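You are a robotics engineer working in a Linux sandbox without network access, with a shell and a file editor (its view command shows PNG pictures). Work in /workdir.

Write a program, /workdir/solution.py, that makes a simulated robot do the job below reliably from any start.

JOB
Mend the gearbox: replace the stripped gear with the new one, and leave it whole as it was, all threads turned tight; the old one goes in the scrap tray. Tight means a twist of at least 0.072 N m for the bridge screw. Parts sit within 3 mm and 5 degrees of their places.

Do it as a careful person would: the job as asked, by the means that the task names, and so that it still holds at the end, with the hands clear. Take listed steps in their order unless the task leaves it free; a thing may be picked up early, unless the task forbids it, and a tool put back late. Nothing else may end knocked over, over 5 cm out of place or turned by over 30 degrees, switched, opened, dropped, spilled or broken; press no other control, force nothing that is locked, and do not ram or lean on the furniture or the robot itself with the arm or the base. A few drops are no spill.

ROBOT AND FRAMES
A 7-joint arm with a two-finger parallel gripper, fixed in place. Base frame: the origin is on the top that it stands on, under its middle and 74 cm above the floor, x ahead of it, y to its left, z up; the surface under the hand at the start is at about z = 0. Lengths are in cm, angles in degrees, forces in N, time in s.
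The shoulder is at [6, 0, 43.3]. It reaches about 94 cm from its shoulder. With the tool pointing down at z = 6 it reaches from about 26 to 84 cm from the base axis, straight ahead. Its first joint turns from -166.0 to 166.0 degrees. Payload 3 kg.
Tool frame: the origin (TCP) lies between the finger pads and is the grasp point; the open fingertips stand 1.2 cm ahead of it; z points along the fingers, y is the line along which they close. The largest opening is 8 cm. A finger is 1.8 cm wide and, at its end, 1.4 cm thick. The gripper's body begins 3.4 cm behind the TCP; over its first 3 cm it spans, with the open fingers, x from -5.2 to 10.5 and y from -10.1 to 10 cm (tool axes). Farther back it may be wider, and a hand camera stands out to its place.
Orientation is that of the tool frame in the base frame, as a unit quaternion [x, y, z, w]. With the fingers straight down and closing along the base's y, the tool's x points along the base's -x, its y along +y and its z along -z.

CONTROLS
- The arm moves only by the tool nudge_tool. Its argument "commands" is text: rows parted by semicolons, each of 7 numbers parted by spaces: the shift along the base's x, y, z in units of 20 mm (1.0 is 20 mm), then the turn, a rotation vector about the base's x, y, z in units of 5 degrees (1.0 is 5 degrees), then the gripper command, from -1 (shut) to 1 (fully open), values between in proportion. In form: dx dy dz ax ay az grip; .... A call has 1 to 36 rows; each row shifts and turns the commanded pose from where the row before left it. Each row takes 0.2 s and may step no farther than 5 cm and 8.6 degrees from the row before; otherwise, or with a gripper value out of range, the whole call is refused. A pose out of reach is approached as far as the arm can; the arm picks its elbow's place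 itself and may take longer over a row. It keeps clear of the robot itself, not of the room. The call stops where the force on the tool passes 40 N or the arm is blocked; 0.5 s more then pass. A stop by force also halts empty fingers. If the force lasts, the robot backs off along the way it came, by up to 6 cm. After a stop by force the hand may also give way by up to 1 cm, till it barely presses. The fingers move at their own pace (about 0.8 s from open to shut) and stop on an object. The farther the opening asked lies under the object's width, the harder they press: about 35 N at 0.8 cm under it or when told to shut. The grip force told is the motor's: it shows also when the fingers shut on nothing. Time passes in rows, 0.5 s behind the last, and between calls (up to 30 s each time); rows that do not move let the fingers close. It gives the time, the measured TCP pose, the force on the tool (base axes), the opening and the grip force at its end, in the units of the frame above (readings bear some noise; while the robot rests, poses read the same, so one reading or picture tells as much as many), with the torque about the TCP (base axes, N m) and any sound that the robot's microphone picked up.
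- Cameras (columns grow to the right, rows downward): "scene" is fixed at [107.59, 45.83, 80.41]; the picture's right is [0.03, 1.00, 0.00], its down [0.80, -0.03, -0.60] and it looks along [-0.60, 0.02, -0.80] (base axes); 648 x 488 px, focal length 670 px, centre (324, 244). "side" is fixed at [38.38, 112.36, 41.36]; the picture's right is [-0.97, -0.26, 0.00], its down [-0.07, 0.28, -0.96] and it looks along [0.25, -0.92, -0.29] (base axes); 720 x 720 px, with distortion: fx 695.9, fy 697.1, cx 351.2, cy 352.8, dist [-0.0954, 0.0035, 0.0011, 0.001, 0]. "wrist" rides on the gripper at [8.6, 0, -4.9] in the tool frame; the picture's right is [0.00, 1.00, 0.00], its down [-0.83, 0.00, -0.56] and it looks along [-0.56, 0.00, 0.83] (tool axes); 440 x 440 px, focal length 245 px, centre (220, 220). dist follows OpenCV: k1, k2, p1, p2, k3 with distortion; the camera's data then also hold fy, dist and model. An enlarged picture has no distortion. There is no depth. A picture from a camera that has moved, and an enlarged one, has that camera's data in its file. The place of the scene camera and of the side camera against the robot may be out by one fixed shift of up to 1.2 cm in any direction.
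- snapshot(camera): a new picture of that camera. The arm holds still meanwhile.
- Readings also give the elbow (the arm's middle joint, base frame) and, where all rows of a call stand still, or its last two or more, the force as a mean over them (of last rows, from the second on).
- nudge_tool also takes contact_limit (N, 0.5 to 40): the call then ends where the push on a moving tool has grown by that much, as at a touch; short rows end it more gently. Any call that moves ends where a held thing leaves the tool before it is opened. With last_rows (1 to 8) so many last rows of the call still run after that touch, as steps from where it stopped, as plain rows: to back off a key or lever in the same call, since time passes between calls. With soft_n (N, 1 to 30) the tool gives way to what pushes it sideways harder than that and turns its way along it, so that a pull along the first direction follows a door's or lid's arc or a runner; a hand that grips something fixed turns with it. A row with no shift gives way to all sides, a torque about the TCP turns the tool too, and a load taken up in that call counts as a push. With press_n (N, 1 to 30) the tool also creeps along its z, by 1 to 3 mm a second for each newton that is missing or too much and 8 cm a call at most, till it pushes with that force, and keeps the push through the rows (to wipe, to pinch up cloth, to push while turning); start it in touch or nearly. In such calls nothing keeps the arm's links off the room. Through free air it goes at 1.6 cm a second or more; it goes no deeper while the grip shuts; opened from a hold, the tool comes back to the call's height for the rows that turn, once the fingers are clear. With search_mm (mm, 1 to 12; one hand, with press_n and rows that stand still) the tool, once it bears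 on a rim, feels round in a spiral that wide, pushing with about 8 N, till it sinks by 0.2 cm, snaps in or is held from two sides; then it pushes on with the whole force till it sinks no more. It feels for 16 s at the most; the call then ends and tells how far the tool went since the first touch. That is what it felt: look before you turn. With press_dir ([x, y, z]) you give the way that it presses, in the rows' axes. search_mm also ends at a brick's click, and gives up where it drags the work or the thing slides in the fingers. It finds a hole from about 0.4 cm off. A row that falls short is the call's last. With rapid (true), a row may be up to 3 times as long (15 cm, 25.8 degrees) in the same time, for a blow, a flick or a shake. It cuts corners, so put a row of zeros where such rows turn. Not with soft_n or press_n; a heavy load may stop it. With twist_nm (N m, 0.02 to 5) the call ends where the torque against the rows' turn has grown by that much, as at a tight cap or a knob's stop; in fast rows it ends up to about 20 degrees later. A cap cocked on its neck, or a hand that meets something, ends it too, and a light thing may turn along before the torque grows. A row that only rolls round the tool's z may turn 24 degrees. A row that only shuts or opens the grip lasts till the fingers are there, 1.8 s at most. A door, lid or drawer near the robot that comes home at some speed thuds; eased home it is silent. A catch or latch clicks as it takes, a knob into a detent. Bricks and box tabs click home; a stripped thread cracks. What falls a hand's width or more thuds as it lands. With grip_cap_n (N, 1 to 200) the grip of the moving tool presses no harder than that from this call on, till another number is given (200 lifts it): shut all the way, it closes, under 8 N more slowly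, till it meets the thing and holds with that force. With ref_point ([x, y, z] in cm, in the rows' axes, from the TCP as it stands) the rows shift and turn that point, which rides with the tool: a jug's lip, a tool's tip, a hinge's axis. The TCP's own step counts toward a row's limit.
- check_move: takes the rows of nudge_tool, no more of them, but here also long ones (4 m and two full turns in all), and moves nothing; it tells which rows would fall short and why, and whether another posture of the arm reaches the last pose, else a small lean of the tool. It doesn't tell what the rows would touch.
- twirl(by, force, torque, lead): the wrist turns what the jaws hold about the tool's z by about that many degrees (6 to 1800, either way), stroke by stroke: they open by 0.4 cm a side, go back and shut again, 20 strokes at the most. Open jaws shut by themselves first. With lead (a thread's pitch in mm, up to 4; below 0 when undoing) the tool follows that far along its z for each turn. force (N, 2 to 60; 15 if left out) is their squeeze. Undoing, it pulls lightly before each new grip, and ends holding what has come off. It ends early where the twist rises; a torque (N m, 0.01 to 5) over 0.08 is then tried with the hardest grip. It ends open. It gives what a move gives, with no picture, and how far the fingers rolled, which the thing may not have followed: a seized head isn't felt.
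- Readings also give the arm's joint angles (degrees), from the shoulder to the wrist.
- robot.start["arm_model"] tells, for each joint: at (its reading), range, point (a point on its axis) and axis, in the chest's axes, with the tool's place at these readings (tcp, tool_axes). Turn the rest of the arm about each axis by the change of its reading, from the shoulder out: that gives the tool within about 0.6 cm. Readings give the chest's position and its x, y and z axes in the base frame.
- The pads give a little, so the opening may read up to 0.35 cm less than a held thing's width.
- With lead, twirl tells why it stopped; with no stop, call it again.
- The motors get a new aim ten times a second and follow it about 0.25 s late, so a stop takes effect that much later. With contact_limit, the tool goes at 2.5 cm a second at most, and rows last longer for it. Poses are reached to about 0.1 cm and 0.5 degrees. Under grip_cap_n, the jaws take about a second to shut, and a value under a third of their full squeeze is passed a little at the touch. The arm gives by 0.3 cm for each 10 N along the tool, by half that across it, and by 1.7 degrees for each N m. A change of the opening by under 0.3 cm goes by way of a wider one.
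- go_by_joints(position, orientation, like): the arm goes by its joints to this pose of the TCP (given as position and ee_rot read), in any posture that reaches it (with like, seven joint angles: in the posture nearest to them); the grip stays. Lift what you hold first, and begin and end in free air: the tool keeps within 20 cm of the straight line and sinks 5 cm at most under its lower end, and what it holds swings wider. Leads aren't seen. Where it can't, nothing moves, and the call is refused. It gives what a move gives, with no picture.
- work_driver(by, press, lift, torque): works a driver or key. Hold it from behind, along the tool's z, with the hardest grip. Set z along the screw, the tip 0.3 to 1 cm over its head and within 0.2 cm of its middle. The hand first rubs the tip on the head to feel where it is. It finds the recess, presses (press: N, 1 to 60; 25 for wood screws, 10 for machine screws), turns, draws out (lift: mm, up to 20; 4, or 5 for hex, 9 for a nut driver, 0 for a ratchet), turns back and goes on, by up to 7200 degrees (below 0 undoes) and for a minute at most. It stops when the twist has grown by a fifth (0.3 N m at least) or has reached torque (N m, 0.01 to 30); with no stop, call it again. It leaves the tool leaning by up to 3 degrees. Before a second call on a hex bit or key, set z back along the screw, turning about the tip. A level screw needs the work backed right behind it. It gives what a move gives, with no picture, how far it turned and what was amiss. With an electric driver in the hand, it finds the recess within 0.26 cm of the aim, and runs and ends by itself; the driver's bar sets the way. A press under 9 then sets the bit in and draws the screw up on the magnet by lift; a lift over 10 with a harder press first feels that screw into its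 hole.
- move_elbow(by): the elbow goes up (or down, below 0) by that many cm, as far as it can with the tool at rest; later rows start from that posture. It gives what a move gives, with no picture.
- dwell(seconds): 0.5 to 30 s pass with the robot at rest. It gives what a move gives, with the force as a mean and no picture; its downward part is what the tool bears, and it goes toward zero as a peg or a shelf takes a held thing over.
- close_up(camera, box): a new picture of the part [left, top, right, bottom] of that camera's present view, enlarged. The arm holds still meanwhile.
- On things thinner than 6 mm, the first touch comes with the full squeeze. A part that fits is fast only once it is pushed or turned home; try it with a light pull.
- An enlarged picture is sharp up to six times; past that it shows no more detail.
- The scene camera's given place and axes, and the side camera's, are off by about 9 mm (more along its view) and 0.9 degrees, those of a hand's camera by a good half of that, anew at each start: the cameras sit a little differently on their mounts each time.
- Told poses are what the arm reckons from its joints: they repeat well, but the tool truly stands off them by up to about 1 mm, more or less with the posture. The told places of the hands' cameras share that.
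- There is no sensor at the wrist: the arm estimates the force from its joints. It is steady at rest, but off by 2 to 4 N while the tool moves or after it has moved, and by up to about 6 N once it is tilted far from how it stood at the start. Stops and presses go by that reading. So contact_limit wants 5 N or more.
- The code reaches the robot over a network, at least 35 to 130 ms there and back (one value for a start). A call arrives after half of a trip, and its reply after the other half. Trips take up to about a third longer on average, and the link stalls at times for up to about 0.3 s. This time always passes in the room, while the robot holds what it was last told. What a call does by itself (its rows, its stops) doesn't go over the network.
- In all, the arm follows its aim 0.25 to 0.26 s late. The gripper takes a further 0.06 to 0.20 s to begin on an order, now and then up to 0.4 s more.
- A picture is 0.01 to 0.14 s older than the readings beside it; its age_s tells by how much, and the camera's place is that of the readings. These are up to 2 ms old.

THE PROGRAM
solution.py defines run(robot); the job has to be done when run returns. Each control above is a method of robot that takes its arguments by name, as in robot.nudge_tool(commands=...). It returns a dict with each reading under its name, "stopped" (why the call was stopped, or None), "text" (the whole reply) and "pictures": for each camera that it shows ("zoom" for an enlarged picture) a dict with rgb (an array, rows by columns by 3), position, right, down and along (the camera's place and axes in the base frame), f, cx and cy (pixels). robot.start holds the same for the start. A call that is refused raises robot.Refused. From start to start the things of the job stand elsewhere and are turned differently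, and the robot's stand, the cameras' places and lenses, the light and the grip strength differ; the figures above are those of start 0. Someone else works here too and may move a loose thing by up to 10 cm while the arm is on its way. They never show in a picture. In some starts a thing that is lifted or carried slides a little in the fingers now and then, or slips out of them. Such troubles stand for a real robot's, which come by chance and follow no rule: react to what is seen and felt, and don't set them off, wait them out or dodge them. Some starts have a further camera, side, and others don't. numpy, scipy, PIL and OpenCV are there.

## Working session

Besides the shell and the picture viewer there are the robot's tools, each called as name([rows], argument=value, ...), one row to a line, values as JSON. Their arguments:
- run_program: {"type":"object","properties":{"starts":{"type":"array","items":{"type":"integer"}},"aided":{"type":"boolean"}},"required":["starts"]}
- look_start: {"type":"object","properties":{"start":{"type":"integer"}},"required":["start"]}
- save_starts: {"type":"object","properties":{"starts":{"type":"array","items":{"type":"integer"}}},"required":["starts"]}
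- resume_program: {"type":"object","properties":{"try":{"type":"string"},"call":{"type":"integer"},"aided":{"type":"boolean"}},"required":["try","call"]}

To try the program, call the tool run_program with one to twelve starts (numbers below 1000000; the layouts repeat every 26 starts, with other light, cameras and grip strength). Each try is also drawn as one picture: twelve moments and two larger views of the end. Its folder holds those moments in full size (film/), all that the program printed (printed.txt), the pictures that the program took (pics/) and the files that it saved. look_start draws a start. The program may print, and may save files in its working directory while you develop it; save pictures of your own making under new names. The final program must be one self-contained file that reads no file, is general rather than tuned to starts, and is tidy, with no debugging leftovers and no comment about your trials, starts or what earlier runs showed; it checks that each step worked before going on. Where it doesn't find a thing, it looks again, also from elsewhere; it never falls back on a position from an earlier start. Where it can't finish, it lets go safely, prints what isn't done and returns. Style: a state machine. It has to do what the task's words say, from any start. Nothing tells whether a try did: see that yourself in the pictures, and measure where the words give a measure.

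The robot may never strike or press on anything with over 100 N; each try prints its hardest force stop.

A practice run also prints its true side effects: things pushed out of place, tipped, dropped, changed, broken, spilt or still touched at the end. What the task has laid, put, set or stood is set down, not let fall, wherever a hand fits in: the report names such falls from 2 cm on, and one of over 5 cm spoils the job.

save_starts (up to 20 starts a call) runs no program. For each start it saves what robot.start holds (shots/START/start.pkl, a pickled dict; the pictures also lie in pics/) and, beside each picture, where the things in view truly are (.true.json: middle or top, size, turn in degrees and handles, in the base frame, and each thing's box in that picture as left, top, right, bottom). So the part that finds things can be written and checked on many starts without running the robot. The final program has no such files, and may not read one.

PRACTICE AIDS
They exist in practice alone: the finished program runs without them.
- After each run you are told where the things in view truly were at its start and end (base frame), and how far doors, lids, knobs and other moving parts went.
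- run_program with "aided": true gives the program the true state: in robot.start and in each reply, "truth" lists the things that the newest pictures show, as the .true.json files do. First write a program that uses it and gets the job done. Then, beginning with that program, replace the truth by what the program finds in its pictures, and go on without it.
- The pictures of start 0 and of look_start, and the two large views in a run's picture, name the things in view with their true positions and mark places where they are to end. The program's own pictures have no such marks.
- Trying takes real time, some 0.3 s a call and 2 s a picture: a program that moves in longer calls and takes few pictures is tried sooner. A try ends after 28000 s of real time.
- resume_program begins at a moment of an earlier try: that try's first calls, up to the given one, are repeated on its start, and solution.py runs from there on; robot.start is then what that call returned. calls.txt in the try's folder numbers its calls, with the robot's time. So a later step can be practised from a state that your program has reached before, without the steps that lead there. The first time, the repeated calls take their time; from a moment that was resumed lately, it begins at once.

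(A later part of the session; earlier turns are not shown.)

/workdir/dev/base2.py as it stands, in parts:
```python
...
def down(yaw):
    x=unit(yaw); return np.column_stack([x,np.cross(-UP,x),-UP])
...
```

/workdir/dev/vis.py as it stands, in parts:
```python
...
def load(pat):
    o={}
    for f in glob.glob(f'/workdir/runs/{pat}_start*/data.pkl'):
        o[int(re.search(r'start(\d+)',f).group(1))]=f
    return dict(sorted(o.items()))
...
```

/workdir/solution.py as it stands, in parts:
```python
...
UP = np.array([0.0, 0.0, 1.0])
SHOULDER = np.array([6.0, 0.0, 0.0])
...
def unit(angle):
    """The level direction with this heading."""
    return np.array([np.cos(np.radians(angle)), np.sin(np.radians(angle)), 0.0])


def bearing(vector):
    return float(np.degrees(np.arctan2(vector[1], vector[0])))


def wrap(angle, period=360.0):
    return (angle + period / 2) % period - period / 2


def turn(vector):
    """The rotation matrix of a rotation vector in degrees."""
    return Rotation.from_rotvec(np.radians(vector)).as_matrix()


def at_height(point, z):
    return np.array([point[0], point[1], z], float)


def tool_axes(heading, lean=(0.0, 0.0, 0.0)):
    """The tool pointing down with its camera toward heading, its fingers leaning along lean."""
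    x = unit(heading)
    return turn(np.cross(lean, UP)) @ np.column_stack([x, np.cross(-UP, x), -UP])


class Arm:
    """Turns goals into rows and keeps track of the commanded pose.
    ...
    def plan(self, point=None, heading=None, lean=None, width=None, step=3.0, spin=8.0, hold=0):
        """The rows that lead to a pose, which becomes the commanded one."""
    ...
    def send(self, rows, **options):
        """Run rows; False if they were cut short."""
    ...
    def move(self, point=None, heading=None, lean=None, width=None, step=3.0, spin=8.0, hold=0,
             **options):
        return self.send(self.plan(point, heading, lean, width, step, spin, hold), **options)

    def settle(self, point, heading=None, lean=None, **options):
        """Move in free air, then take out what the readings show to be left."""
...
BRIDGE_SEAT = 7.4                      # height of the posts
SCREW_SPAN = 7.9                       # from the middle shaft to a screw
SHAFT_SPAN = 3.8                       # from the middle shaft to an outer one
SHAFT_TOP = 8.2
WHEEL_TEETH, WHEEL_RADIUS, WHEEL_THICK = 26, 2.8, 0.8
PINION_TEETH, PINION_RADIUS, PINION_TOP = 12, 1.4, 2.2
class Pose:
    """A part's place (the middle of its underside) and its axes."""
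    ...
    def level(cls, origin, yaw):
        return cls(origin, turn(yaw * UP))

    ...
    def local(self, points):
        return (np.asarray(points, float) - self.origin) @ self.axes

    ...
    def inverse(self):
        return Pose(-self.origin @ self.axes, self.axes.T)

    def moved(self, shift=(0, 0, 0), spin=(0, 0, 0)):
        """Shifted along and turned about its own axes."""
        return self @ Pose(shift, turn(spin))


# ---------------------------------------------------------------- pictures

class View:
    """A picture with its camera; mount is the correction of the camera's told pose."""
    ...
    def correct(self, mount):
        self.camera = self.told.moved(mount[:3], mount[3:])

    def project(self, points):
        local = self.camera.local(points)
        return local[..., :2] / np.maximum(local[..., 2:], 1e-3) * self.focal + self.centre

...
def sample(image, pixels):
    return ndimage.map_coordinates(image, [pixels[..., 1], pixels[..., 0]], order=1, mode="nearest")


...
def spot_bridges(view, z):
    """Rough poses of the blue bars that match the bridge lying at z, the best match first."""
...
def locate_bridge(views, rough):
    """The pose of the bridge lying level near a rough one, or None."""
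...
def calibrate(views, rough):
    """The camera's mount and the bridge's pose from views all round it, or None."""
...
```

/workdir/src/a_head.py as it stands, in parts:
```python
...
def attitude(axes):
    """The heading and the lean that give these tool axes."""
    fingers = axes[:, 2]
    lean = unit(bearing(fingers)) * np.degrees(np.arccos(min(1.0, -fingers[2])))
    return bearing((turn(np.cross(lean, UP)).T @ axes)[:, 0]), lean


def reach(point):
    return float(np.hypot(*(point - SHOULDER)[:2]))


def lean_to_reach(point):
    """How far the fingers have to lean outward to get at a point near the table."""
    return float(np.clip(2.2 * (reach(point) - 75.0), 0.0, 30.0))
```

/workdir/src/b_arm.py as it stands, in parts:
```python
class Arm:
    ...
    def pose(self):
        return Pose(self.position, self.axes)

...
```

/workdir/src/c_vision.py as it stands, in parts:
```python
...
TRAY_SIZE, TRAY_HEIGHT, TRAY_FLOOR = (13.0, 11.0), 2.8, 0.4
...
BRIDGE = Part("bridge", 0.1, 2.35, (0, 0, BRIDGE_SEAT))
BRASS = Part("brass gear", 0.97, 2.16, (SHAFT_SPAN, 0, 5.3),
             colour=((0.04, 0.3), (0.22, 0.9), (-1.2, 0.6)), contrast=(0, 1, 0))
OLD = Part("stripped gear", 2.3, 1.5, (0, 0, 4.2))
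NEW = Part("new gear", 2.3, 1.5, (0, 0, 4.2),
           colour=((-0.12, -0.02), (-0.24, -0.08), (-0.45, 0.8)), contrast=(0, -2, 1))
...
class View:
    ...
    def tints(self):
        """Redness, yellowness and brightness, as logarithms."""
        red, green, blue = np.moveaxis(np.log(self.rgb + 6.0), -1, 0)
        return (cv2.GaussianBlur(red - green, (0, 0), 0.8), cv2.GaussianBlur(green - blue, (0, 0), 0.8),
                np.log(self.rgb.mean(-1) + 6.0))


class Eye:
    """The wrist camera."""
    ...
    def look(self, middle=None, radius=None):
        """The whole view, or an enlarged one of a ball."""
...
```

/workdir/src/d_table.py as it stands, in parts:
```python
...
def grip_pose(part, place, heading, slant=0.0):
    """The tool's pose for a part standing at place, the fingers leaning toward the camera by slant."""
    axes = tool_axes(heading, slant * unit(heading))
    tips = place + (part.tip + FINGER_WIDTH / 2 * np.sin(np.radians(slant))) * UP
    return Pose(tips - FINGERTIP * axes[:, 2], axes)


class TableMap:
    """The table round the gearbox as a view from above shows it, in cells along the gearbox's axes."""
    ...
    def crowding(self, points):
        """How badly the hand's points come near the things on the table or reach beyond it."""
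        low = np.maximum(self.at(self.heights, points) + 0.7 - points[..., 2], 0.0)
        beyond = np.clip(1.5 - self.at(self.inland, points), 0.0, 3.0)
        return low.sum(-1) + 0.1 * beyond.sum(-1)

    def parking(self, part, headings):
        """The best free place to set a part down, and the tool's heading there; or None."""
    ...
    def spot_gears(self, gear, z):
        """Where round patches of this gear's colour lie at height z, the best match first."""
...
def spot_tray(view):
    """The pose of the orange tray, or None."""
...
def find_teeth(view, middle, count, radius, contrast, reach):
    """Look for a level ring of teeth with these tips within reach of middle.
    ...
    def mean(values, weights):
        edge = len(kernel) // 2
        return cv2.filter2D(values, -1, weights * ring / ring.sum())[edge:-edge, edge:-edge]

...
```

View /workdir/dev/m1.png

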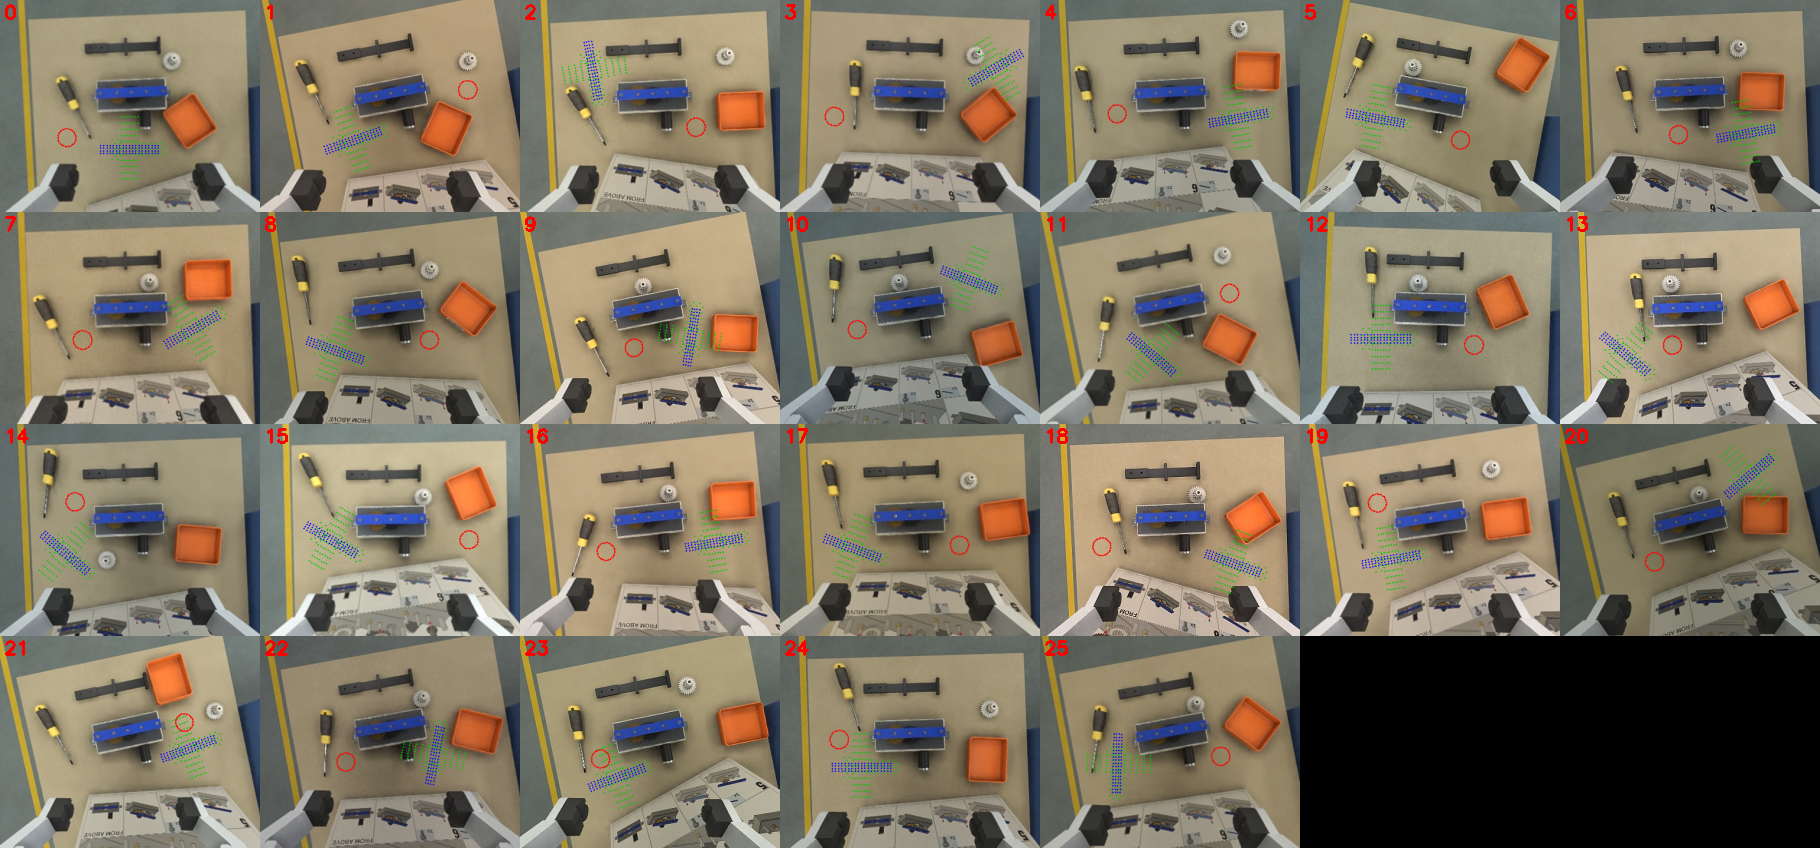

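```bash
cd /workdir && cat > src/f_job.py <<'E'
# ---------------------------------------------------------------- the job

CARRY_HEIGHT = 14.0         # of the TCP: what it holds clears the shafts and the loose screws
CROSSING_HEIGHT = 38.0      # of the TCP: clear of the standing leaflet
WHEEL_PITCH = 360.0 / WHEEL_TEETH
PINION_PITCH = 360.0 / PINION_TEETH
HEAD_TOUCH = 9.63           # height of the TCP with the shut fingers on a seated screw's head
THREAD_PITCH = 0.08
STROKE = (85.0, 365.0)      # headings between which a screw is turned, from the arm's bearing
TIGHT_PRESS = 33.0          # fingertips that slip on a head under this push twist it by 0.11 N m


class Trouble(Exception):
    """A step did not work."""


class Screw:
    """A bridge screw: where it stands and the TCP's height at a touch on its seated head."""

    def __init__(self, place):
        self.place, self.seated = place, HEAD_TOUCH
        self.low, self.high = np.add(STROKE, bearing(place - SHOULDER))

    def at(self, above):
        return at_height(self.place, self.seated + above)


class Job:
    """The state machine: each state does one step, checks it and names the next state."""

    def __init__(self, robot):
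        self.robot = robot
        self.arm = Arm(robot)
        self.eye = Eye(robot, self.arm)
        self.gearbox = self.map = None
        self.screws = []
        self.part = self.grip = None        # what is held, and its pose in the tool's frame
        self.parked = {}
        self.pinion = 0.0                   # how far the new gear's pinion stands turned

    def run(self):
        state, failures = self.find_gearbox, {}
        while state:
            try:
                state = state()
            except (Trouble, self.robot.Refused) as trouble:
                failures[state.__name__] = failures.get(state.__name__, 0) + 1
                print(f"{state.__name__}: {trouble}")
                if failures[state.__name__] > 3:
                    return self.give_up(state)
        print("The gearbox is mended.")

    # ------------------------------------------------------------ states

    def find_gearbox(self):
        self.rise(CROSSING_HEIGHT)
        scene = View(self.robot.snapshot(camera="scene")["pictures"]["scene"])
        for rough in spot_bridges(scene, BRIDGE_SEAT):
            view = self.overlook(rough.origin)
            for bridge in spot_bridges(view, BRIDGE_SEAT):
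                if self.measure_gearbox(view, bridge):
                    return self.loosen_screws
        raise Trouble("the gearbox is not in sight")

    def loosen_screws(self):
        if not self.screws:
            self.feel_screws()
        for screw in self.screws:
            self.unscrew(screw)
        return self.remove_bridge

    def remove_bridge(self):
        self.park(BRIDGE)
        return self.remove_brass_gear

    def remove_brass_gear(self):
        self.park(BRASS)
        return self.scrap_old_gear

    def scrap_old_gear(self):
        tray = spot_tray(self.survey().view)
        if tray is None:
            raise Trouble("the scrap tray is not in sight")
        self.pick_from_seat(OLD)
        self.lay_in_tray(tray)
        return self.fit_new_gear

    def fit_new_gear(self):
        gear, pinion = self.find_gear(NEW)
        self.pick(NEW, gear, *self.approach(NEW, gear.origin))
        offset = self.arm.heading - gear.yaw

        def cost(teeth):
            across = abs(wrap(teeth * WHEEL_PITCH + offset, 180.0))
            return abs(wrap(teeth * WHEEL_PITCH + pinion, PINION_PITCH)) + max(0.0, across - 35.0)

        turned = WHEEL_PITCH * min(range(WHEEL_TEETH), key=cost)
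        self.pinion = wrap(turned + pinion, PINION_PITCH)
        self.insert(turned, 180.0)
        return self.fit_brass_gear

    def fit_brass_gear(self):
        gear, _ = self.find_gear(BRASS)
        self.pick(BRASS, gear, *self.approach(BRASS, gear.origin))
        meshing = -self.pinion * PINION_TEETH / WHEEL_TEETH
        across = gear.yaw - self.arm.heading
        self.insert(across + wrap(meshing - across, WHEEL_PITCH), 180.0)
        return self.fit_bridge

    def fit_bridge(self):
        bridge = self.find_bridge()
        headings = self.arm.headings(bridge.origin, bridge.yaw, 180.0)
        self.pick(BRIDGE, bridge, *self.approach(BRIDGE, bridge.origin, headings))
        self.insert(0.0, 360.0)
        return self.tighten_screws

    def tighten_screws(self):
        for screw in self.screws:
            self.screw_in(screw)
        for screw in self.screws:
            self.tighten(screw)
        return self.finish

    def finish(self):
        self.survey()
        return None

    def give_up(self, state):
        print(f"Not done: {state.__name__.replace('_', ' ')} and what follows it.")

    # ------------------------------------------------------------ moving

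    def must(self, worked, what):
        if not worked:
            raise Trouble(what)

    def rise(self, z):
        self.must(self.arm.move(at_height(self.arm.aim, max(self.arm.aim[2], z)), step=2.0),
                  "the way up is blocked")

    def travel(self, point, heading, lean=(0, 0, 0), width=None):
        """Go to a point above the work, by way of the carrying height."""
        if self.arm.aim[2] < CARRY_HEIGHT - 0.5:
            self.rise(CARRY_HEIGHT)
        over = at_height(point, max(point[2], CARRY_HEIGHT))
        self.must(self.arm.move(over, heading, lean, width, step=2.5, hold=1), "the way is blocked")
        if point[2] < CARRY_HEIGHT:
            self.must(self.arm.settle(point, step=1.5), "the way down is blocked")

    def lower(self, point, press=0.0):
        """Sink slowly to a point and press on by so many cm; gives how far above it the hand stays."""
        self.arm.move(point - press * UP, step=0.25, hold=2, contact_limit=14)
        return self.arm.position[2] - point[2]

    # ------------------------------------------------------------ looking

    def overlook(self, point):
        """A view straight down on all that lies round a point."""
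        outward = bearing(point - SHOULDER)
        self.travel(at_height(point - 10.4 * unit(outward), 36.0), outward + 360, 34 * unit(outward), 8.0)
        return self.eye.look()

    def survey(self):
        self.map = TableMap(self.overlook(self.gearbox.origin), self.gearbox)
        return self.map

    def inspect(self, point, radius):
        """An enlarged view from above of what lies at a point."""
        outward = bearing(point - SHOULDER)
        far = reach(point) > 68.0
        heading = outward + (360 if far else 180)
        self.travel(at_height(point - 5.5 * unit(heading), CARRY_HEIGHT + point[2] / 2), heading,
                    (20 if far else 0) * unit(heading), 8.0)
        return self.eye.look(point, radius)

    def measure_gearbox(self, overview, rough):
        """Look at the bridge from all sides, which also shows how the camera sits on the hand."""
        outward = bearing(rough.origin - SHOULDER)
        first = outward + 360 + np.clip(wrap(rough.yaw + 90 - outward, 180.0), -15, 15)
        views = [overview]
        for quarter, (back, z) in enumerate([(3.0, 17.0), (0.0, 18.0)] * 2):
            heading = first - 90 * quarter
            self.travel(at_height(rough.origin - back * unit(heading), z), heading)
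            views.append(self.eye.look(rough.origin, 10.5))
        result = calibrate(views, rough)
        if result is None:
            return False
        self.eye.mount, bridge = result
        overview.correct(self.eye.mount)
        rims = np.array([[[end * SHAFT_SPAN, side * 1.9, -1.3] for side in (-1, 1)] for end in (1, -1)])
        yellow = sample(overview.tints()[1], overview.project(bridge(rims))).mean(1)
        self.gearbox = Pose.level(at_height(bridge.origin, 0.0), bridge.yaw + 180 * np.argmax(yellow))
        return abs(yellow[0] - yellow[1]) > 0.2

    def find_gear(self, part):
        """A gear's pose on the table, its x through a gap of the wheel, and its pinion's turn."""
        for rough in self.survey().spot_gears(part, 0.0):
            view = self.inspect(rough, 5.0)
            middle, tooth, clear = find_teeth(view, rough + WHEEL_THICK * UP, WHEEL_TEETH, WHEEL_RADIUS,
                                              part.contrast, 2.0)
            if clear > 0.5:
                gear = Pose.level(at_height(middle, 0.0), tooth + WHEEL_PITCH / 2)
                _, tooth, _ = find_teeth(view, at_height(middle, PINION_TOP), PINION_TEETH, PINION_RADIUS,
                                         (0, 0, 1), 0.08)
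                return gear, tooth - gear.yaw
        raise Trouble(f"the {part.name} is not in sight")

    def find_bridge(self):
        """The bridge's pose on the table, its x as when it was set down."""
        for rough in spot_bridges(self.survey().view, 0.0):
            bridge = locate_bridge([self.inspect(rough.origin, 10.5)], rough)
            if bridge:
                was = self.parked[BRIDGE].yaw
                return Pose.level(bridge.origin, was + wrap(bridge.yaw - was, 180.0))
        raise Trouble("the bridge is not in sight")

    # ------------------------------------------------------------ picking and placing

    def seat(self, part, turned=0.0):
        return self.gearbox.moved(part.seat, turned * UP)

    def approach(self, part, place, headings=None):
        """The heading and the slant at which the hand gets at a part with most room."""
        outward, lean = bearing(place - SHOULDER), lean_to_reach(place)
        if headings is None:
            headings = outward + (np.arange(315.0, 376.0, 5.0) if lean else np.arange(90.0, 376.0, 5.0))
        ways = [(heading, lean / np.cos(np.radians(heading - outward)) if lean else 0.0)
                for heading in headings]
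        return min(ways, key=lambda way: self.map.crowding(grip_pose(part, place, *way)(HAND))
                   + 0.1 * way[1] + 0.001 * abs(way[0] - self.arm.heading))

    def pick(self, part, pose, heading, slant=0.0):
        arm = self.arm
        tool = grip_pose(part, pose.origin, heading, slant)
        self.travel(tool.origin + 2.0 * UP, heading, slant * unit(heading), part.width + 1.6)
        self.must(self.lower(tool.origin) < 0.25, f"the fingers do not get round the {part.name}")
        arm.settle(tool.origin)
        arm.move(width=0.0, hold=5)
        if abs(arm.opening - part.width) > 0.25:
            arm.move(width=part.width + 1.6, hold=3)
            raise Trouble(f"the fingers have missed the {part.name}")
        self.part, self.grip = part, arm.pose.inverse() @ pose
        self.grip.origin[1] = 0.0
        clear = max(1.0, SHAFT_TOP + 0.3 - pose.origin[2]) if pose.origin[2] > 1.0 else 1.0
        self.must(arm.move(arm.position + clear * UP, step=0.3, contact_limit=14),
                  f"the {part.name} does not come free")
        self.rise(CARRY_HEIGHT)

    def pick_from_seat(self, part):
        seat = self.seat(part)
        self.pick(part, seat, self.arm.headings(seat.origin, seat.yaw, 180.0)[0])

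    def bring(self, pose, above):
        """Carry the held part to above a pose; gives the TCP's place for the pose itself."""
        tool = pose @ self.grip.inverse()
        heading, lean = attitude(tool.axes)
        headings = self.arm.headings(tool.origin, heading)
        self.must(headings, f"the wrist cannot turn the {self.part.name} so")
        self.travel(tool.origin + above * UP, headings[0], lean)
        self.must(abs(self.arm.opening - self.part.width) < 0.35, f"the {self.part.name} has slipped out")
        return tool.origin

    def release(self):
        self.arm.move(self.arm.aim + max(0.0, self.arm.position[2] - self.arm.aim[2]) * UP, hold=1)
        self.arm.move(width=self.part.width + 1.2, hold=3)
        self.part = self.grip = None
        self.arm.move(self.arm.aim + 2.0 * UP, step=0.7)
        self.rise(CARRY_HEIGHT)

    def set_down(self, pose):
        self.must(self.lower(self.bring(pose, 1.5), 0.15) < 0.5, f"the {self.part.name} does not come down")
        self.release()

    def park(self, part):
        seat = self.seat(part)
        outward, heading = bearing(seat.origin - SHOULDER), self.arm.headings(seat.origin, seat.yaw, 180.0)[0]
        spot = self.survey().parking(part, sorted(outward + np.arange(105.0, 350.0, 10.0),
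                                                  key=lambda other: abs(other - heading)))
        self.must(spot, f"there is no room for the {part.name}")
        self.pick_from_seat(part)
        self.parked[part] = Pose.level(spot[0], seat.yaw + spot[1] - heading)
        self.set_down(self.parked[part])

    def lay_in_tray(self, tray):
        place = tray.origin + TRAY_FLOOR * UP
        if lean_to_reach(place):
            place = place - 1.3 * unit(bearing(place - SHOULDER))
        heading, slant = self.approach(OLD, place)
        axes = tool_axes(heading, slant * unit(heading)) @ self.grip.axes
        self.set_down(Pose(place + WHEEL_RADIUS * np.sin(np.radians(slant)) * UP, axes))

    def insert(self, turned, period):
        """Slide the held part down its shaft, turned so or by a multiple of period more."""
        part = self.part
        options = []
        for more in np.arange(0.0, 360.0, period):
            tool = self.seat(part, turned + more) @ self.grip.inverse()
            heading, lean = attitude(tool.axes)
            for heading in self.arm.headings(tool.origin, heading):
                options.append((abs(heading - bearing(tool.origin - SHOULDER) - 226.0), turned + more))
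        seat = self.seat(part, min(options)[1])
        point = self.bring(seat, SHAFT_TOP + 0.8 - seat.origin[2])
        short = self.lower(point, 0.2)
        self.must(short < 0.2, f"the {part.name} stays {short:.1f} cm above its seat")
        self.release()

    # ------------------------------------------------------------ the screws

    def touch_head(self, screw):
        """The TCP's height with the shut fingers resting on a screw's head."""
        self.travel(screw.at(1.0), screw.low + 140, width=0.0)
        self.lower(screw.at(-0.3))
        z = self.arm.position[2]
        self.arm.move(screw.at(1.0), step=0.7)
        return z

    def pinch(self, screw, heading):
        """Shut the fingers on a screw's head; False if it is not between them."""
        arm = self.arm
        arm.move(heading=heading, width=1.8, spin=22.0)
        arm.settle(screw.at(-0.32), step=0.4)
        arm.move(width=0.0, hold=4)
        return 0.6 < arm.opening < 1.0

    def feel_screws(self):
        """Find the screws by touch; what they are off by corrects all later pictures."""
        screws = [Screw(self.gearbox([end * SCREW_SPAN, 0, 0])) for end in (-1, 1)]
        for screw in screws:
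            screw.seated = self.touch_head(screw)
            self.must(abs(screw.seated - HEAD_TOUCH) < 0.25, "a screw's head is not where it was seen")
            self.arm.move(width=1.8, hold=2)
            for heading in (screw.low + 90, screw.low):
                self.must(self.pinch(screw, heading), "the fingers have missed a screw")
                across = self.arm.axes[:, 1]
                screw.place = screw.place + at_height(across, 0) * ((self.arm.position - screw.place) @ across)
                self.arm.move(width=1.8, hold=2)
        shift = (screws[0].place + screws[1].place) / 2 - self.gearbox.origin
        self.eye.shift = self.eye.shift + shift
        self.gearbox = Pose(self.gearbox.origin + shift, self.gearbox.axes)
        self.screws = screws

    def stroke(self, screw, inward):
        """Turn a screw as far as the wrist goes, and let go of it."""
        arm = self.arm
        first, last = (screw.high, screw.low) if inward else (screw.low, screw.high)
        self.must(self.pinch(screw, first), "the fingers have missed a screw")
        push = arm.plan(arm.aim - 0.08 * UP) if inward else []
        arm.send(push + arm.plan(heading=last, spin=22.0))
        arm.move(width=1.8, hold=1)

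    def unscrew(self, screw):
        arm = self.arm
        self.travel(screw.at(1.2), screw.low, width=1.8)
        for strokes in (8, 1, 1, 2, 2):
            for _ in range(strokes):
                self.stroke(screw, inward=False)
            self.must(self.pinch(screw, screw.high), "the fingers have missed a screw")
            start = arm.position
            arm.move(start + 0.35 * UP, step=0.12, hold=2)
            free = arm.position[2] - start[2] > 0.2 and arm.opening > 0.6
            arm.move(start + 0.1 * UP, step=0.12)
            arm.move(width=1.8, hold=2)
            if free:
                return
        raise Trouble("a screw does not come out of its thread")

    def screw_in(self, screw):
        strokes = 9
        for _ in range(4):
            self.travel(screw.at(1.2), screw.high, width=1.8)
            for _ in range(strokes):
                self.stroke(screw, inward=True)
            proud = self.touch_head(screw) - screw.seated
            if proud < 0.04:
                return
            strokes = int(min(9, 2 + proud / THREAD_PITCH * 360 / (screw.high - screw.low)))
        raise Trouble("a screw does not go in")

    def press_head(self, screw, heading):
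        """Push the shut fingertips squarely on a screw's head; False if they do not bear on it."""
        arm = self.arm
        arm.settle(screw.at(0.3), heading, spin=20.0)
        arm.move(hold=3)
        unloaded, step = arm.force, -0.8 * UP
        for _ in range(7):
            if not arm.move(arm.aim + step, step=0.4, hold=3):
                return False
            force = arm.force - unloaded
            if force[2] > TIGHT_PRESS - 1.5 and np.hypot(*force[:2]) < 3.0:
                break
            step = at_height(0.02 * force, -0.03 * (TIGHT_PRESS + 2.0 - force[2]))
        return force[2] > TIGHT_PRESS - 4.0 and abs(arm.position[2] - screw.seated) < 0.1

    def tighten(self, screw):
        """Twist with the fingertips pressed on the head, which does not depend on the grip's strength."""
        arm = self.arm
        self.travel(screw.at(1.0), screw.low + 175, width=0.0)
        twists = 0
        for _ in range(6):
            if self.press_head(screw, screw.low + 175):
                twists += arm.move(heading=arm.heading - 70, spin=5.0) and arm.position[2] > screw.seated - 0.1
            arm.move(at_height(arm.aim, screw.seated + 0.4), step=0.8)
            if twists == 3:
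                return
        raise Trouble("the fingertips do not hold on a screw's head")


def run(robot):
    Job(robot).run()
E
cat > dev/spy.py <<'E'


# ======== development only ========
import pickle, sys, traceback
class Spy:
    def __init__(s, r):
        s._r=r; s.start=r.start; s.Refused=r.Refused; s.f=open('log.txt','w',buffering=1); s.n=0; s.job=None; s.T={}; s.t=0; s.pics={}
    def __getattr__(s,name):
        fn=getattr(s._r,name)
        def call(**kw):
            s.n+=1
            who='/'.join(f.name for f in traceback.extract_stack()[-8:-1] if f.name not in('run','send','move','call','<module>','_run_code','run_path','_run_module_as_main','_run_module_code'))
            r=fn(**kw)
            o=f"{s.n} {who} "
            if 'position' in r:
                s.t=r['time']; P=Pose(r['position'],Rotation.from_quat(r['ee_rot']).as_matrix())
                G=s.job.gearbox if s.job and s.job.gearbox else Pose.level((0,0,0),0)
                o+=f"t{s.t:.0f} p{np.round(G.local(r['position']),2).tolist()} h{attitude(P.axes)[0]:.0f} o{r['opening']} F{np.round(r.get('mean force',r['wrist_force'])).astype(int).tolist()}"
                if r['stopped']: o+=' STOP '+r['stopped'][:70]
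                if 'out of reach' in r['text']: o+=' REACH'
                if r.get('sound'): o+=' SOUND '+str(r['sound'])
                seen={}
                for t in r.get('truth',[]):
                    if 'centre' not in t: continue
                    k=t['name']
                    if k=='bridge screw': k='screw%d'%(G.local(t['centre'])[0]>0)
                    if k in seen: k+='b'
                    seen[k]=1
                    now=(t['centre'],t['yaw'],t['tilt'])
                    if s.T.get(k,now)!=now:
                        o+=f" |{k.split()[0]} {np.round(G.local(t['centre']),1).tolist()} y{t['yaw']:.0f} t{t['tilt']}"
                        if s.job.part and s.job.part.name.split()[0]==k.split()[0]: o+=f" in{np.round(P.local(t['centre']),2).tolist()}"
                    s.T[k]=now
            else:
                o+=name; s.pics[s.n]=dict(pic=list(r['pictures'].values())[0],who=who,truth=r.get('truth'),tool=(s.job.arm.position,s.job.arm.axes),mount=s.job.eye.mount,shift=s.job.eye.shift,part=s.job.part and s.job.part.name,grip=s.job.grip and (s.job.grip.origin,s.job.grip.axes),gearbox=s.job.gearbox and (s.job.gearbox.origin,s.job.gearbox.axes))
            s.f.write(o+'\n')
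            return r
        return call
def _state(job):
    g=job.gearbox
    return dict(g=g and (g.origin.tolist(),g.axes.tolist()),mount=job.eye.mount.tolist(),shift=job.eye.shift.tolist(),screws=[(s.place.tolist(),s.seated) for s in job.screws],
       parked={k.name:(p.origin.tolist(),p.yaw) for k,p in job.parked.items()},pinion=float(job.pinion))
def run(robot):
    spy=Spy(robot); job=Job(spy); spy.job=job
    def hook(name):
        fn=getattr(Job,name)
        def wrapped(self):
            spy.f.write(f'== {name} call {spy.n} t {spy.t} STATE {_state(job)}\n'); return fn(self)
        wrapped.__name__=name; setattr(Job,name,wrapped)
    for name in STATES: hook(name)
    for name in ('bring','release'):
        def mk(fn,name):
            def w(self,*a,**k):
                if name=='release': self.eye.look(self.arm.position+2*self.arm.axes[:,2],4.0)
                r=fn(self,*a,**k)
                if name=='bring': self.eye.look(self.arm.position+2*self.arm.axes[:,2],4.0)
                return r
            w.__name__='_'; return w
        if INHAND: setattr(Job,name,mk(getattr(Job,name),name))
    try: job.run()
    finally:
        print('t',spy.t,'calls',spy.n); pickle.dump(spy.pics,open('pics.pkl','wb'))
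STATES='find_gearbox loosen_screws remove_bridge remove_brass_gear scrap_old_gear fit_new_gear fit_brass_gear fit_bridge tighten_screws finish'.split()
INHAND=True
E
cat > build.sh <<'E'
#!/bin/sh
cd /workdir; cat src/[a-z]_*.py > solution.py
[ "$1" = dev ] && cat dev/spy.py >> solution.py
python3 -m py_compile solution.py && wc -l solution.py
E
chmod +x build.sh; ./build.sh dev; python3 - <<'E'
import pickle
s=pickle.load(open('/workdir/shots/1/start.pkl','rb')); print(s['pictures']['wrist'].keys(), s['pictures']['scene'].keys())
import glob
for f in sorted(glob.glob('/workdir/shots/*/start.pkl')):
    s=pickle.load(open(f,'rb')); print([ (k,'dist' in p, p['rgb'].shape[:2]) for k,p in s['pictures'].items() if k!='side' and ('dist' in p or p['rgb'].shape[:2] not in ((440,440),(488,648)))],end='')
E
```

```text
1030 solution.py
dict_keys(['position', 'right', 'down', 'along', 'f', 'cx', 'cy', 'age_s', 'rgb']) dict_keys(['position', 'right', 'down', 'along', 'f', 'cx', 'cy', 'age_s', 'rgb'])
[][][][][][][][][][][][][][][][][][][][][][][][][][][][][][][][][][][][][][][][]
```

run_program(starts=[0,3,8,12], aided=true)

```text
start 0: the program ran to its end; ended at 911 s after 608 calls; force stops 4, the hardest at 40 N; side effects: none; picture: runs/032_start0/film.png
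truly, at the start (base frame, cm): steel pinion middle [60.0, 44.7, 5.8], turned 135.0 degrees; new gear middle [73.4, 45.5, 1.6], turned 70.0 degrees; brass gear middle [54.6, 50.1, 6.3], turned 135.0 degrees; bridge plate middle [57.3, 47.4, 7.7], turned 135.0 degrees; bridge screw middle [62.9, 41.8, 7.6], turned 135.0 degrees; bridge screw middle [51.7, 53.0, 7.6], turned 135.0 degrees; stripped gear middle [57.1, 47.2, 5.8], turned 135.0 degrees; scrap top [63.3, 29.6, 0.4], turned 76.0 degrees; leaflet middle [36.4, 15.6, 13.3], turned 150.0 degrees; scrap tray middle [63.3, 29.6, 1.4], turned 76.0 degrees; label roll middle [63.6, -14.1, 13.5], turned 135.0 degrees
truly, at the end (base frame, cm): steel pinion middle [60.0, 44.7, 5.8], turned 135.0 degrees; new gear middle [57.3, 47.4, 5.8], turned -17.0 degrees; brass gear middle [54.6, 50.0, 6.3], turned 150.0 degrees; bridge plate middle [57.2, 47.4, 7.7], turned 134.0 degrees; bridge screw middle [62.9, 41.8, 7.6], turned 152.0 degrees; bridge screw middle [51.7, 53.0, 7.6], turned -176.0 degrees; stripped gear middle [63.0, 29.8, 2.0], turned 137.0 degrees; scrap top [63.3, 29.6, 0.4], turned 76.0 degrees; leaflet middle [36.4, 15.6, 13.3], turned 150.0 degrees; scrap tray middle [63.3, 29.6, 1.4], turned 76.0 degrees; cross screwdriver middle [43.1, 57.0, 1.5], turned -112.0 degrees
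fit_brass_gear: the fingers have missed the brass gear
The gearbox is mended.
t 910.5 calls 608

start 3: the program ran to its end; ended at 532 s after 336 calls; force stops 0; side effects: none; picture: runs/032_start3/film.png
truly, at the start (base frame, cm): steel pinion middle [45.8, 37.6, 5.8], turned 135.0 degrees; new gear middle [66.1, 35.8, 1.6], turned -7.0 degrees; brass gear middle [40.4, 43.0, 6.3], turned 135.0 degrees; bridge plate middle [43.1, 40.3, 7.7], turned 135.0 degrees; bridge screw middle [48.7, 34.7, 7.6], turned 135.0 degrees; bridge screw middle [37.5, 45.9, 7.6], turned 135.0 degrees; stripped gear middle [43.0, 40.1, 5.8], turned 135.0 degrees; scrap top [56.1, 20.4, 0.4], turned -3.0 degrees; leaflet middle [24.6, 20.1, 13.3], turned 134.0 degrees; scrap tray middle [56.1, 20.4, 1.4], turned -3.0 degrees; cross screwdriver middle [31.3, 51.3, 1.5], turned -135.0 degrees
truly, at the end (base frame, cm): steel pinion middle [45.8, 37.6, 5.8], turned 136.0 degrees; new gear middle [43.1, 40.3, 5.8], turned -74.0 degrees; brass gear middle [31.2, 35.5, 1.0], turned 103.0 degrees; bridge plate middle [68.8, 28.2, 0.3], turned -8.0 degrees; bridge screw middle [61.0, 29.2, 0.8], turned 64.0 degrees; bridge screw middle [76.6, 27.2, 0.8], turned 61.0 degrees; stripped gear middle [55.7, 20.5, 2.0], turned 137.0 degrees; scrap top [56.1, 20.4, 0.4], turned -3.0 degrees; leaflet middle [24.0, 20.8, 13.3], turned 134.0 degrees; cross screwdriver middle [31.3, 51.3, 1.5], turned -135.0 degrees; scrap tray middle [56.1, 20.4, 1.4], turned -3.0 degrees
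fit_brass_gear: the brass gear stays 0.9 cm above its seat
fit_brass_gear: the brass gear is not in sight
fit_brass_gear: the brass gear is not in sight
fit_brass_gear: the brass gear is not in sight
Not done: fit brass gear and what follows it.
t 531.8 calls 336

start 8: the program ran to its end; ended at 905 s after 591 calls; force stops 4, the hardest at 40 N; side effects: none; picture: runs/032_start8/film.png
truly, at the start (base frame, cm): steel pinion middle [63.5, 41.2, 5.8], turned 135.0 degrees; new gear middle [78.0, 41.8, 1.6], turned 127.0 degrees; brass gear middle [58.1, 46.5, 6.3], turned 135.0 degrees; bridge plate middle [60.8, 43.8, 7.7], turned 135.0 degrees; bridge screw middle [66.4, 38.3, 7.6], turned 135.0 degrees; bridge screw middle [55.2, 49.4, 7.6], turned 135.0 degrees; stripped gear middle [60.7, 43.7, 5.8], turned 135.0 degrees; scrap top [75.3, 25.8, 0.4], turned -89.0 degrees; leaflet middle [40.7, 20.6, 13.3], turned 126.0 degrees
truly, at the end (base frame, cm): steel pinion middle [63.5, 41.2, 5.8], turned 129.0 degrees; new gear middle [60.8, 43.9, 5.8], turned 41.0 degrees; brass gear middle [58.1, 46.5, 6.3], turned -167.0 degrees; bridge plate middle [60.8, 43.9, 7.7], turned 136.0 degrees; bridge screw middle [66.4, 38.3, 7.6], turned -177.0 degrees; bridge screw middle [55.2, 49.4, 7.6], turned 179.0 degrees; stripped gear middle [75.1, 25.9, 2.0], turned 136.0 degrees; scrap top [75.3, 25.8, 0.4], turned -89.0 degrees; leaflet middle [40.7, 20.6, 13.3], turned 126.0 degrees; scrap tray middle [75.3, 25.8, 1.4], turned -89.0 degrees
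The gearbox is mended.
t 905.0 calls 591

start 12: the program ran to its end; ended at 937 s after 622 calls; force stops 3, the hardest at 40 N; side effects: none; picture: runs/032_start12/film.png
truly, at the start (base frame, cm): steel pinion middle [56.4, 48.2, 5.8], turned 135.0 degrees; new gear middle [56.6, 59.1, 1.6], turned -32.0 degrees; brass gear middle [51.1, 53.6, 6.3], turned 135.0 degrees; bridge plate middle [53.7, 50.9, 7.7], turned 135.0 degrees; bridge screw middle [59.3, 45.3, 7.6], turned 135.0 degrees; bridge screw middle [48.2, 56.5, 7.6], turned 135.0 degrees; stripped gear middle [53.6, 50.8, 5.8], turned 135.0 degrees; scrap top [70.4, 38.2, 0.4], turned 70.0 degrees; leaflet middle [31.4, 25.5, 13.3], turned 138.0 degrees
truly, at the end (base frame, cm): steel pinion middle [56.4, 48.2, 5.8], turned 135.0 degrees; new gear middle [53.7, 50.9, 5.8], turned -170.0 degrees; brass gear middle [51.0, 53.6, 6.3], turned -125.0 degrees; bridge plate middle [53.8, 50.9, 7.7], turned 136.0 degrees; bridge screw middle [59.3, 45.3, 7.6], turned -176.0 degrees; bridge screw middle [48.2, 56.5, 7.6], turned -170.0 degrees; stripped gear middle [69.7, 38.1, 2.0], turned 136.0 degrees; scrap top [70.4, 38.2, 0.4], turned 70.0 degrees; leaflet middle [31.4, 25.5, 13.3], turned 138.0 degrees; scrap tray middle [70.4, 38.2, 1.4], turned 70.0 degrees; cross screwdriver middle [46.6, 68.4, 1.5], turned -132.0 degrees
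The gearbox is mended.
t 936.5 calls 622
```

```bash
cd /workdir && L=runs/032_start3/log.txt; sed -n '/== remove_bridge/,$p' $L | sed 's/STATE.*//' | cut -c1-230 | grep -v close_up | sed -n '1,200p' | awk 'NR<=14 || NR>=58' | head -80
```

```text
== remove_bridge call 199 t 322.5 
200 park/survey/overlook/travel/rise t324 p[7.83, 0.01, 14.02] h61 o1.8 F[0, 0, -2]
201 remove_bridge/park/survey/overlook/travel t327 p[-0.46, 10.4, 36.04] h47 o7.99 F[0, 2, -3]
203 remove_bridge/park/pick_from_seat/pick/travel t331 p[-0.04, -0.01, 14.02] h-44 o4.0 F[2, 1, 0]
204 park/pick_from_seat/pick/travel/settle t332 p[-0.09, -0.04, 10.79] h-44 o4.0 F[0, 0, 2]
205 park/pick_from_seat/pick/travel/settle t333 p[0.09, 0.0, 10.72] h-45 o4.0 F[1, 0, 1]
206 park/pick_from_seat/pick/travel/settle t334 p[-0.09, 0.0, 10.71] h-45 o4.0 F[0, 0, 1]
207 park/pick_from_seat/pick/travel/settle t334 p[0.06, 0.0, 10.7] h-45 o4.0 F[0, 0, -1]
208 remove_bridge/park/pick_from_seat/pick/lower t337 p[0.04, 0.04, 8.74] h-45 o4.0 F[-1, 0, 0]
209 remove_bridge/park/pick_from_seat/pick/settle t338 p[0.05, 0.04, 8.74] h-45 o4.0 F[-1, 0, 1]
210 remove_bridge/park/pick_from_seat/pick/settle t339 p[-0.07, -0.02, 8.77] h-45 o4.0 F[0, -1, 0]
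211 remove_bridge/park/pick_from_seat/pick/settle t340 p[0.09, 0.0, 8.73] h-45 o4.0 F[1, -1, 1]
212 remove_bridge/park/pick_from_seat/pick/settle t341 p[-0.01, 0.0, 8.72] h-45 o4.0 F[2, -1, 2]
213 wrapped/remove_bridge/park/pick_from_seat/pick t343 p[-0.03, 0.01, 8.7] h-45 o2.38 F[2, -1, 1]
261 scrap_old_gear/pick_from_seat/pick/travel/settle t417 p[0.03, 0.1, 9.82] h-45 o3.13 F[1, -1, 0]
262 wrapped/scrap_old_gear/pick_from_seat/pick/lower t420 p[-0.02, 0.08, 7.78] h-45 o3.13 F[2, 0, 0]
263 wrapped/scrap_old_gear/pick_from_seat/pick/settle t421 p[-0.01, 0.07, 7.79] h-45 o3.13 F[2, 0, 0]
264 wrapped/scrap_old_gear/pick_from_seat/pick/settle t422 p[-0.01, -0.01, 7.78] h-45 o3.13 F[2, 1, -2]
265 wrapped/scrap_old_gear/pick_from_seat/pick/settle t422 p[-0.07, 0.03, 7.72] h-45 o3.13 F[1, 0, -2]
266 wrapped/scrap_old_gear/pick_from_seat/pick/settle t423 p[0.11, 0.01, 7.71] h-45 o3.13 F[1, 0, -2]
267 wrapped/scrap_old_gear/pick_from_seat/pick t426 p[0.12, 0.0, 7.71] h-45 o1.51 F[1, -1, -2]
268 wrapped/scrap_old_gear/pick_from_seat/pick t429 p[0.3, -0.07, 12.04] h-45 o1.51 F[0, -1, -2] |stripped [0.1, 0.2, 10.1] y135 t2 in[0.17, 0.25, 1.94]
269 wrapped/scrap_old_gear/pick_from_seat/pick/rise t430 p[0.27, -0.03, 14.04] h-45 o1.51 F[0, 0, -2] |stripped [0.1, 0.3, 12.1] y135 t2 in[0.22, 0.27, 1.94]
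270 lay_in_tray/set_down/w/bring/travel t433 p[-22.52, 5.02, 14.01] h-42 o1.51 F[-1, 0, -2] |stripped [-22.7, 5.3, 12.1] y137 t2 in[0.16, 0.32, 1.91]
271 set_down/w/bring/travel/settle t435 p[-22.53, 5.0, 5.46] h-42 o1.51 F[1, 1, 0] |stripped [-22.8, 5.3, 3.5] y137 t2 in[0.22, 0.27, 1.96]
272 set_down/w/bring/travel/settle t436 p[-22.72, 5.0, 5.42] h-42 o1.51 F[1, 0, 0] |stripped [-22.9, 5.3, 3.5] y137 t2 in[0.17, 0.27, 1.92]
274 wrapped/scrap_old_gear/lay_in_tray/set_down/lower t438 p[-22.77, 4.99, 3.89] h-42 o1.51 F[2, 0, 3] |stripped [-22.9, 5.3, 2.0] y137 t0 in[0.12, 0.28, 1.89]
276 scrap_old_gear/lay_in_tray/set_down/w/release t440 p[-22.78, 4.98, 3.89] h-42 o1.51 F[2, 1, 0]
277 scrap_old_gear/lay_in_tray/set_down/w/release t441 p[-22.72, 4.97, 3.84] h-42 o2.74 F[2, 1, 0]
278 scrap_old_gear/lay_in_tray/set_down/w/release t442 p[-22.69, 4.97, 5.87] h-42 o2.74 F[1, 0, -2]
279 lay_in_tray/set_down/w/release/rise t444 p[-22.74, 4.98, 13.99] h-42 o2.74 F[0, -1, -1]
== fit_new_gear call 279 t 444.1 
280 fit_new_gear/find_gear/survey/overlook/travel t448 p[-0.45, 10.38, 35.9] h47 o7.99 F[-1, 0, -1]
282 wrapped/fit_new_gear/find_gear/inspect/travel t454 p[-18.35, -7.88, 13.95] h31 o7.99 F[0, 0, 0]
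284 wrapped/fit_new_gear/pick/travel t456 p[-19.59, -12.92, 13.92] h16 o3.1 F[0, -1, 0]
285 wrapped/fit_new_gear/pick/travel/settle t458 p[-19.58, -13.0, 5.49] h16 o3.1 F[1, -2, 0]
286 wrapped/fit_new_gear/pick/travel/settle t458 p[-19.61, -12.8, 5.56] h16 o3.1 F[0, -1, 0]
287 wrapped/fit_new_gear/pick/travel/settle t459 p[-19.5, -12.9, 5.44] h16 o3.1 F[0, 0, 1]
288 wrapped/fit_new_gear/pick/travel/settle t460 p[-19.64, -12.86, 5.56] h16 o3.1 F[2, 0, 0]
289 wrapped/fit_new_gear/pick/lower t463 p[-19.64, -12.59, 3.67] h16 o3.1 F[0, 0, 0] |leaflet [-0.1, 27.3, 13.3] y134 t0
290 wrapped/fit_new_gear/pick/settle t464 p[-19.65, -12.6, 3.67] h16 o3.1 F[0, 0, 1]
291 wrapped/fit_new_gear/pick/settle t465 p[-19.65, -12.6, 3.67] h16 o3.1 F[0, -1, 0] REACH
292 wrapped/fit_new_gear/pick t467 p[-19.65, -12.6, 3.67] h16 o1.44 F[0, -1, 0] |new [-19.7, -12.7, 1.6] y-7 t0
293 wrapped/fit_new_gear/pick t469 p[-19.64, -12.6, 4.65] h16 o1.44 F[1, -1, -2] |new [-19.7, -12.7, 2.5] y-7 t0 in[0.15, 0.02, 2.15]
294 wrapped/fit_new_gear/pick/rise t470 p[-19.67, -12.63, 13.97] h16 o1.44 F[1, 0, -1] |new [-19.8, -12.8, 11.9] y-7 t0 in[0.21, 0.04, 2.07]
295 fit_new_gear/insert/w/bring/travel t473 p[0.26, -0.01, 13.98] h-49 o1.44 F[0, -1, 1] |new [0.1, -0.0, 11.9] y-72 t1 in[0.19, -0.03, 2.08]
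296 insert/w/bring/travel/settle t474 p[0.23, -0.04, 12.69] h-49 o1.44 F[0, 0, -1] |new [0.1, -0.0, 10.6] y-72 t1 in[0.16, 0.0, 2.09]
297 insert/w/bring/travel/settle t475 p[0.25, -0.03, 12.67] h-49 o1.44 F[0, 0, -1] |new [0.1, -0.0, 10.6] y-72 t0 in[0.18, -0.05, 2.07]
298 insert/w/bring/travel/settle t476 p[0.18, -0.02, 12.65] h-49 o1.44 F[0, 1, -1] |new [-0.0, 0.0, 10.5] y-72 t0 in[0.21, 0.02, 2.15]
300 wrapped/fit_new_gear/insert/lower t481 p[0.15, -0.05, 7.86] h-49 o1.44 F[-1, -1, 5] |new [-0.0, 0.0, 5.8] y-72 t0 in[0.17, 0.06, 2.06]
302 wrapped/fit_new_gear/insert/w/release t482 p[0.15, -0.05, 7.86] h-49 o1.44 F[0, 1, 0]
303 wrapped/fit_new_gear/insert/w/release t484 p[0.15, -0.05, 7.86] h-50 o2.74 F[0, 1, -1]
304 wrapped/fit_new_gear/insert/w/release t485 p[0.17, -0.03, 9.82] h-50 o2.74 F[-1, 1, 0]
305 fit_new_gear/insert/w/release/rise t486 p[0.15, -0.06, 14.02] h-50 o2.74 F[1, 0, 1]
== fit_brass_gear call 305 t 486.2 
306 fit_brass_gear/find_gear/survey/overlook/travel t490 p[-0.5, 10.39, 36.02] h47 o7.96 F[-1, 2, -2]
308 wrapped/fit_brass_gear/find_gear/inspect/travel t496 p[24.23, 0.8, 13.98] h-109 o7.96 F[0, 0, 0]
310 wrapped/fit_brass_gear/pick/travel t498 p[22.3, 5.95, 13.96] h-68 o3.78 F[0, -1, 1]
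311 wrapped/fit_brass_gear/pick/travel/settle t500 p[22.28, 5.89, 4.17] h-68 o3.78 F[-1, 1, 1]
312 wrapped/fit_brass_gear/pick/travel/settle t501 p[22.41, 6.07, 4.16] h-68 o3.78 F[-1, 1, 0]
313 wrapped/fit_brass_gear/pick/travel/settle t502 p[22.4, 5.9, 4.28] h-68 o3.78 F[-1, 1, 0]
314 wrapped/fit_brass_gear/pick/travel/settle t503 p[22.46, 6.0, 4.14] h-68 o3.78 F[0, 1, -1]
315 wrapped/fit_brass_gear/pick/lower t506 p[22.47, 6.03, 2.16] h-68 o3.78 F[-2, 0, 1]
316 wrapped/fit_brass_gear/pick/settle t506 p[22.48, 6.02, 2.17] h-68 o3.78 F[-2, 0, 1]
317 wrapped/fit_brass_gear/pick/settle t507 p[22.4, 5.93, 2.15] h-68 o3.78 F[-2, 1, 1]
318 wrapped/fit_brass_gear/pick/settle t508 p[22.48, 5.96, 2.31] h-68 o3.78 F[-1, 0, 0]
319 wrapped/fit_brass_gear/pick/settle t509 p[22.25, 6.03, 2.1] h-68 o3.78 F[0, 0, -1]
320 wrapped/fit_brass_gear/pick t511 p[22.37, 6.05, 2.16] h-68 o2.12 F[1, 0, -1] |brass [22.5, 6.0, 1.0] y127 t0
321 wrapped/fit_brass_gear/pick t512 p[22.36, 6.12, 3.09] h-68 o2.12 F[0, 0, -4] |brass [22.4, 6.1, 2.0] y127 t0 in[-0.08, -0.03, 1.09]
322 wrapped/fit_brass_gear/pick/rise t514 p[22.31, 6.11, 13.95] h-68 o2.02 F[0, 2, -2] |brass [22.3, 6.1, 12.8] y134 t0 in[0.0, -0.05, 1.15]
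323 fit_brass_gear/insert/w/bring/travel t517 p[3.67, 0.05, 13.97] h-46 o2.02 F[0, 0, -1] |brass [3.7, 0.1, 12.8] y156 t0 in[-0.06, 0.03, 1.17]
324 insert/w/bring/travel/settle t518 p[3.67, -0.02, 11.09] h-46 o2.02 F[0, 0, -2] |brass [3.7, 0.0, 9.9] y156 t0 in[0.02, 0.03, 1.19]
325 insert/w/bring/travel/settle t519 p[3.65, -0.03, 11.16] h-46 o2.02 F[0, 0, -2] |brass [3.7, 0.0, 10.0] y156 t0 in[-0.0, 0.04, 1.16]
326 insert/w/bring/travel/settle t520 p[3.76, 0.03, 11.19] h-46 o2.02 F[0, -1, -2] |brass [3.8, 0.0, 10.0] y156 t0 in[-0.04, -0.02, 1.19]
327 insert/w/bring/travel/settle t521 p[3.73, -0.01, 11.18] h-46 o2.02 F[-1, -1, -2]
329 wrapped/fit_brass_gear/insert/lower t525 p[3.73, -0.04, 8.4] h-46 o2.02 F[1, 0, -2] STOP stopped in row 16: the force on the tool changed by as much as was ask |brass [3.8, 0.0, 7.2] y157 t2 in[-0.06, 0.05, 1.2]
== fit_brass_gear call 329 t 524.6 
330 find_gear/survey/overlook/travel/rise t526 p[3.73, 0.1, 13.96] h-46 o2.02 F[-1, 0, -3] |brass [3.7, 0.1, 12.8] y157 t1 in[0.01, -0.02, 1.16]
331 fit_brass_gear/find_gear/survey/overlook/travel t529 p[-0.37, 10.46, 35.94] h47 o7.99 F[0, 2, -2] |steel [-3.8, 0.1, 5.8] y136 t0 |new [-0.0, 0.0, 5.8] y-74 t0 |brass [5.1, 11.8, 1.0] y103 t180 in[-20.59, -5.59, 28.23]
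== fit_brass_gear call 332 t 529.3 
```

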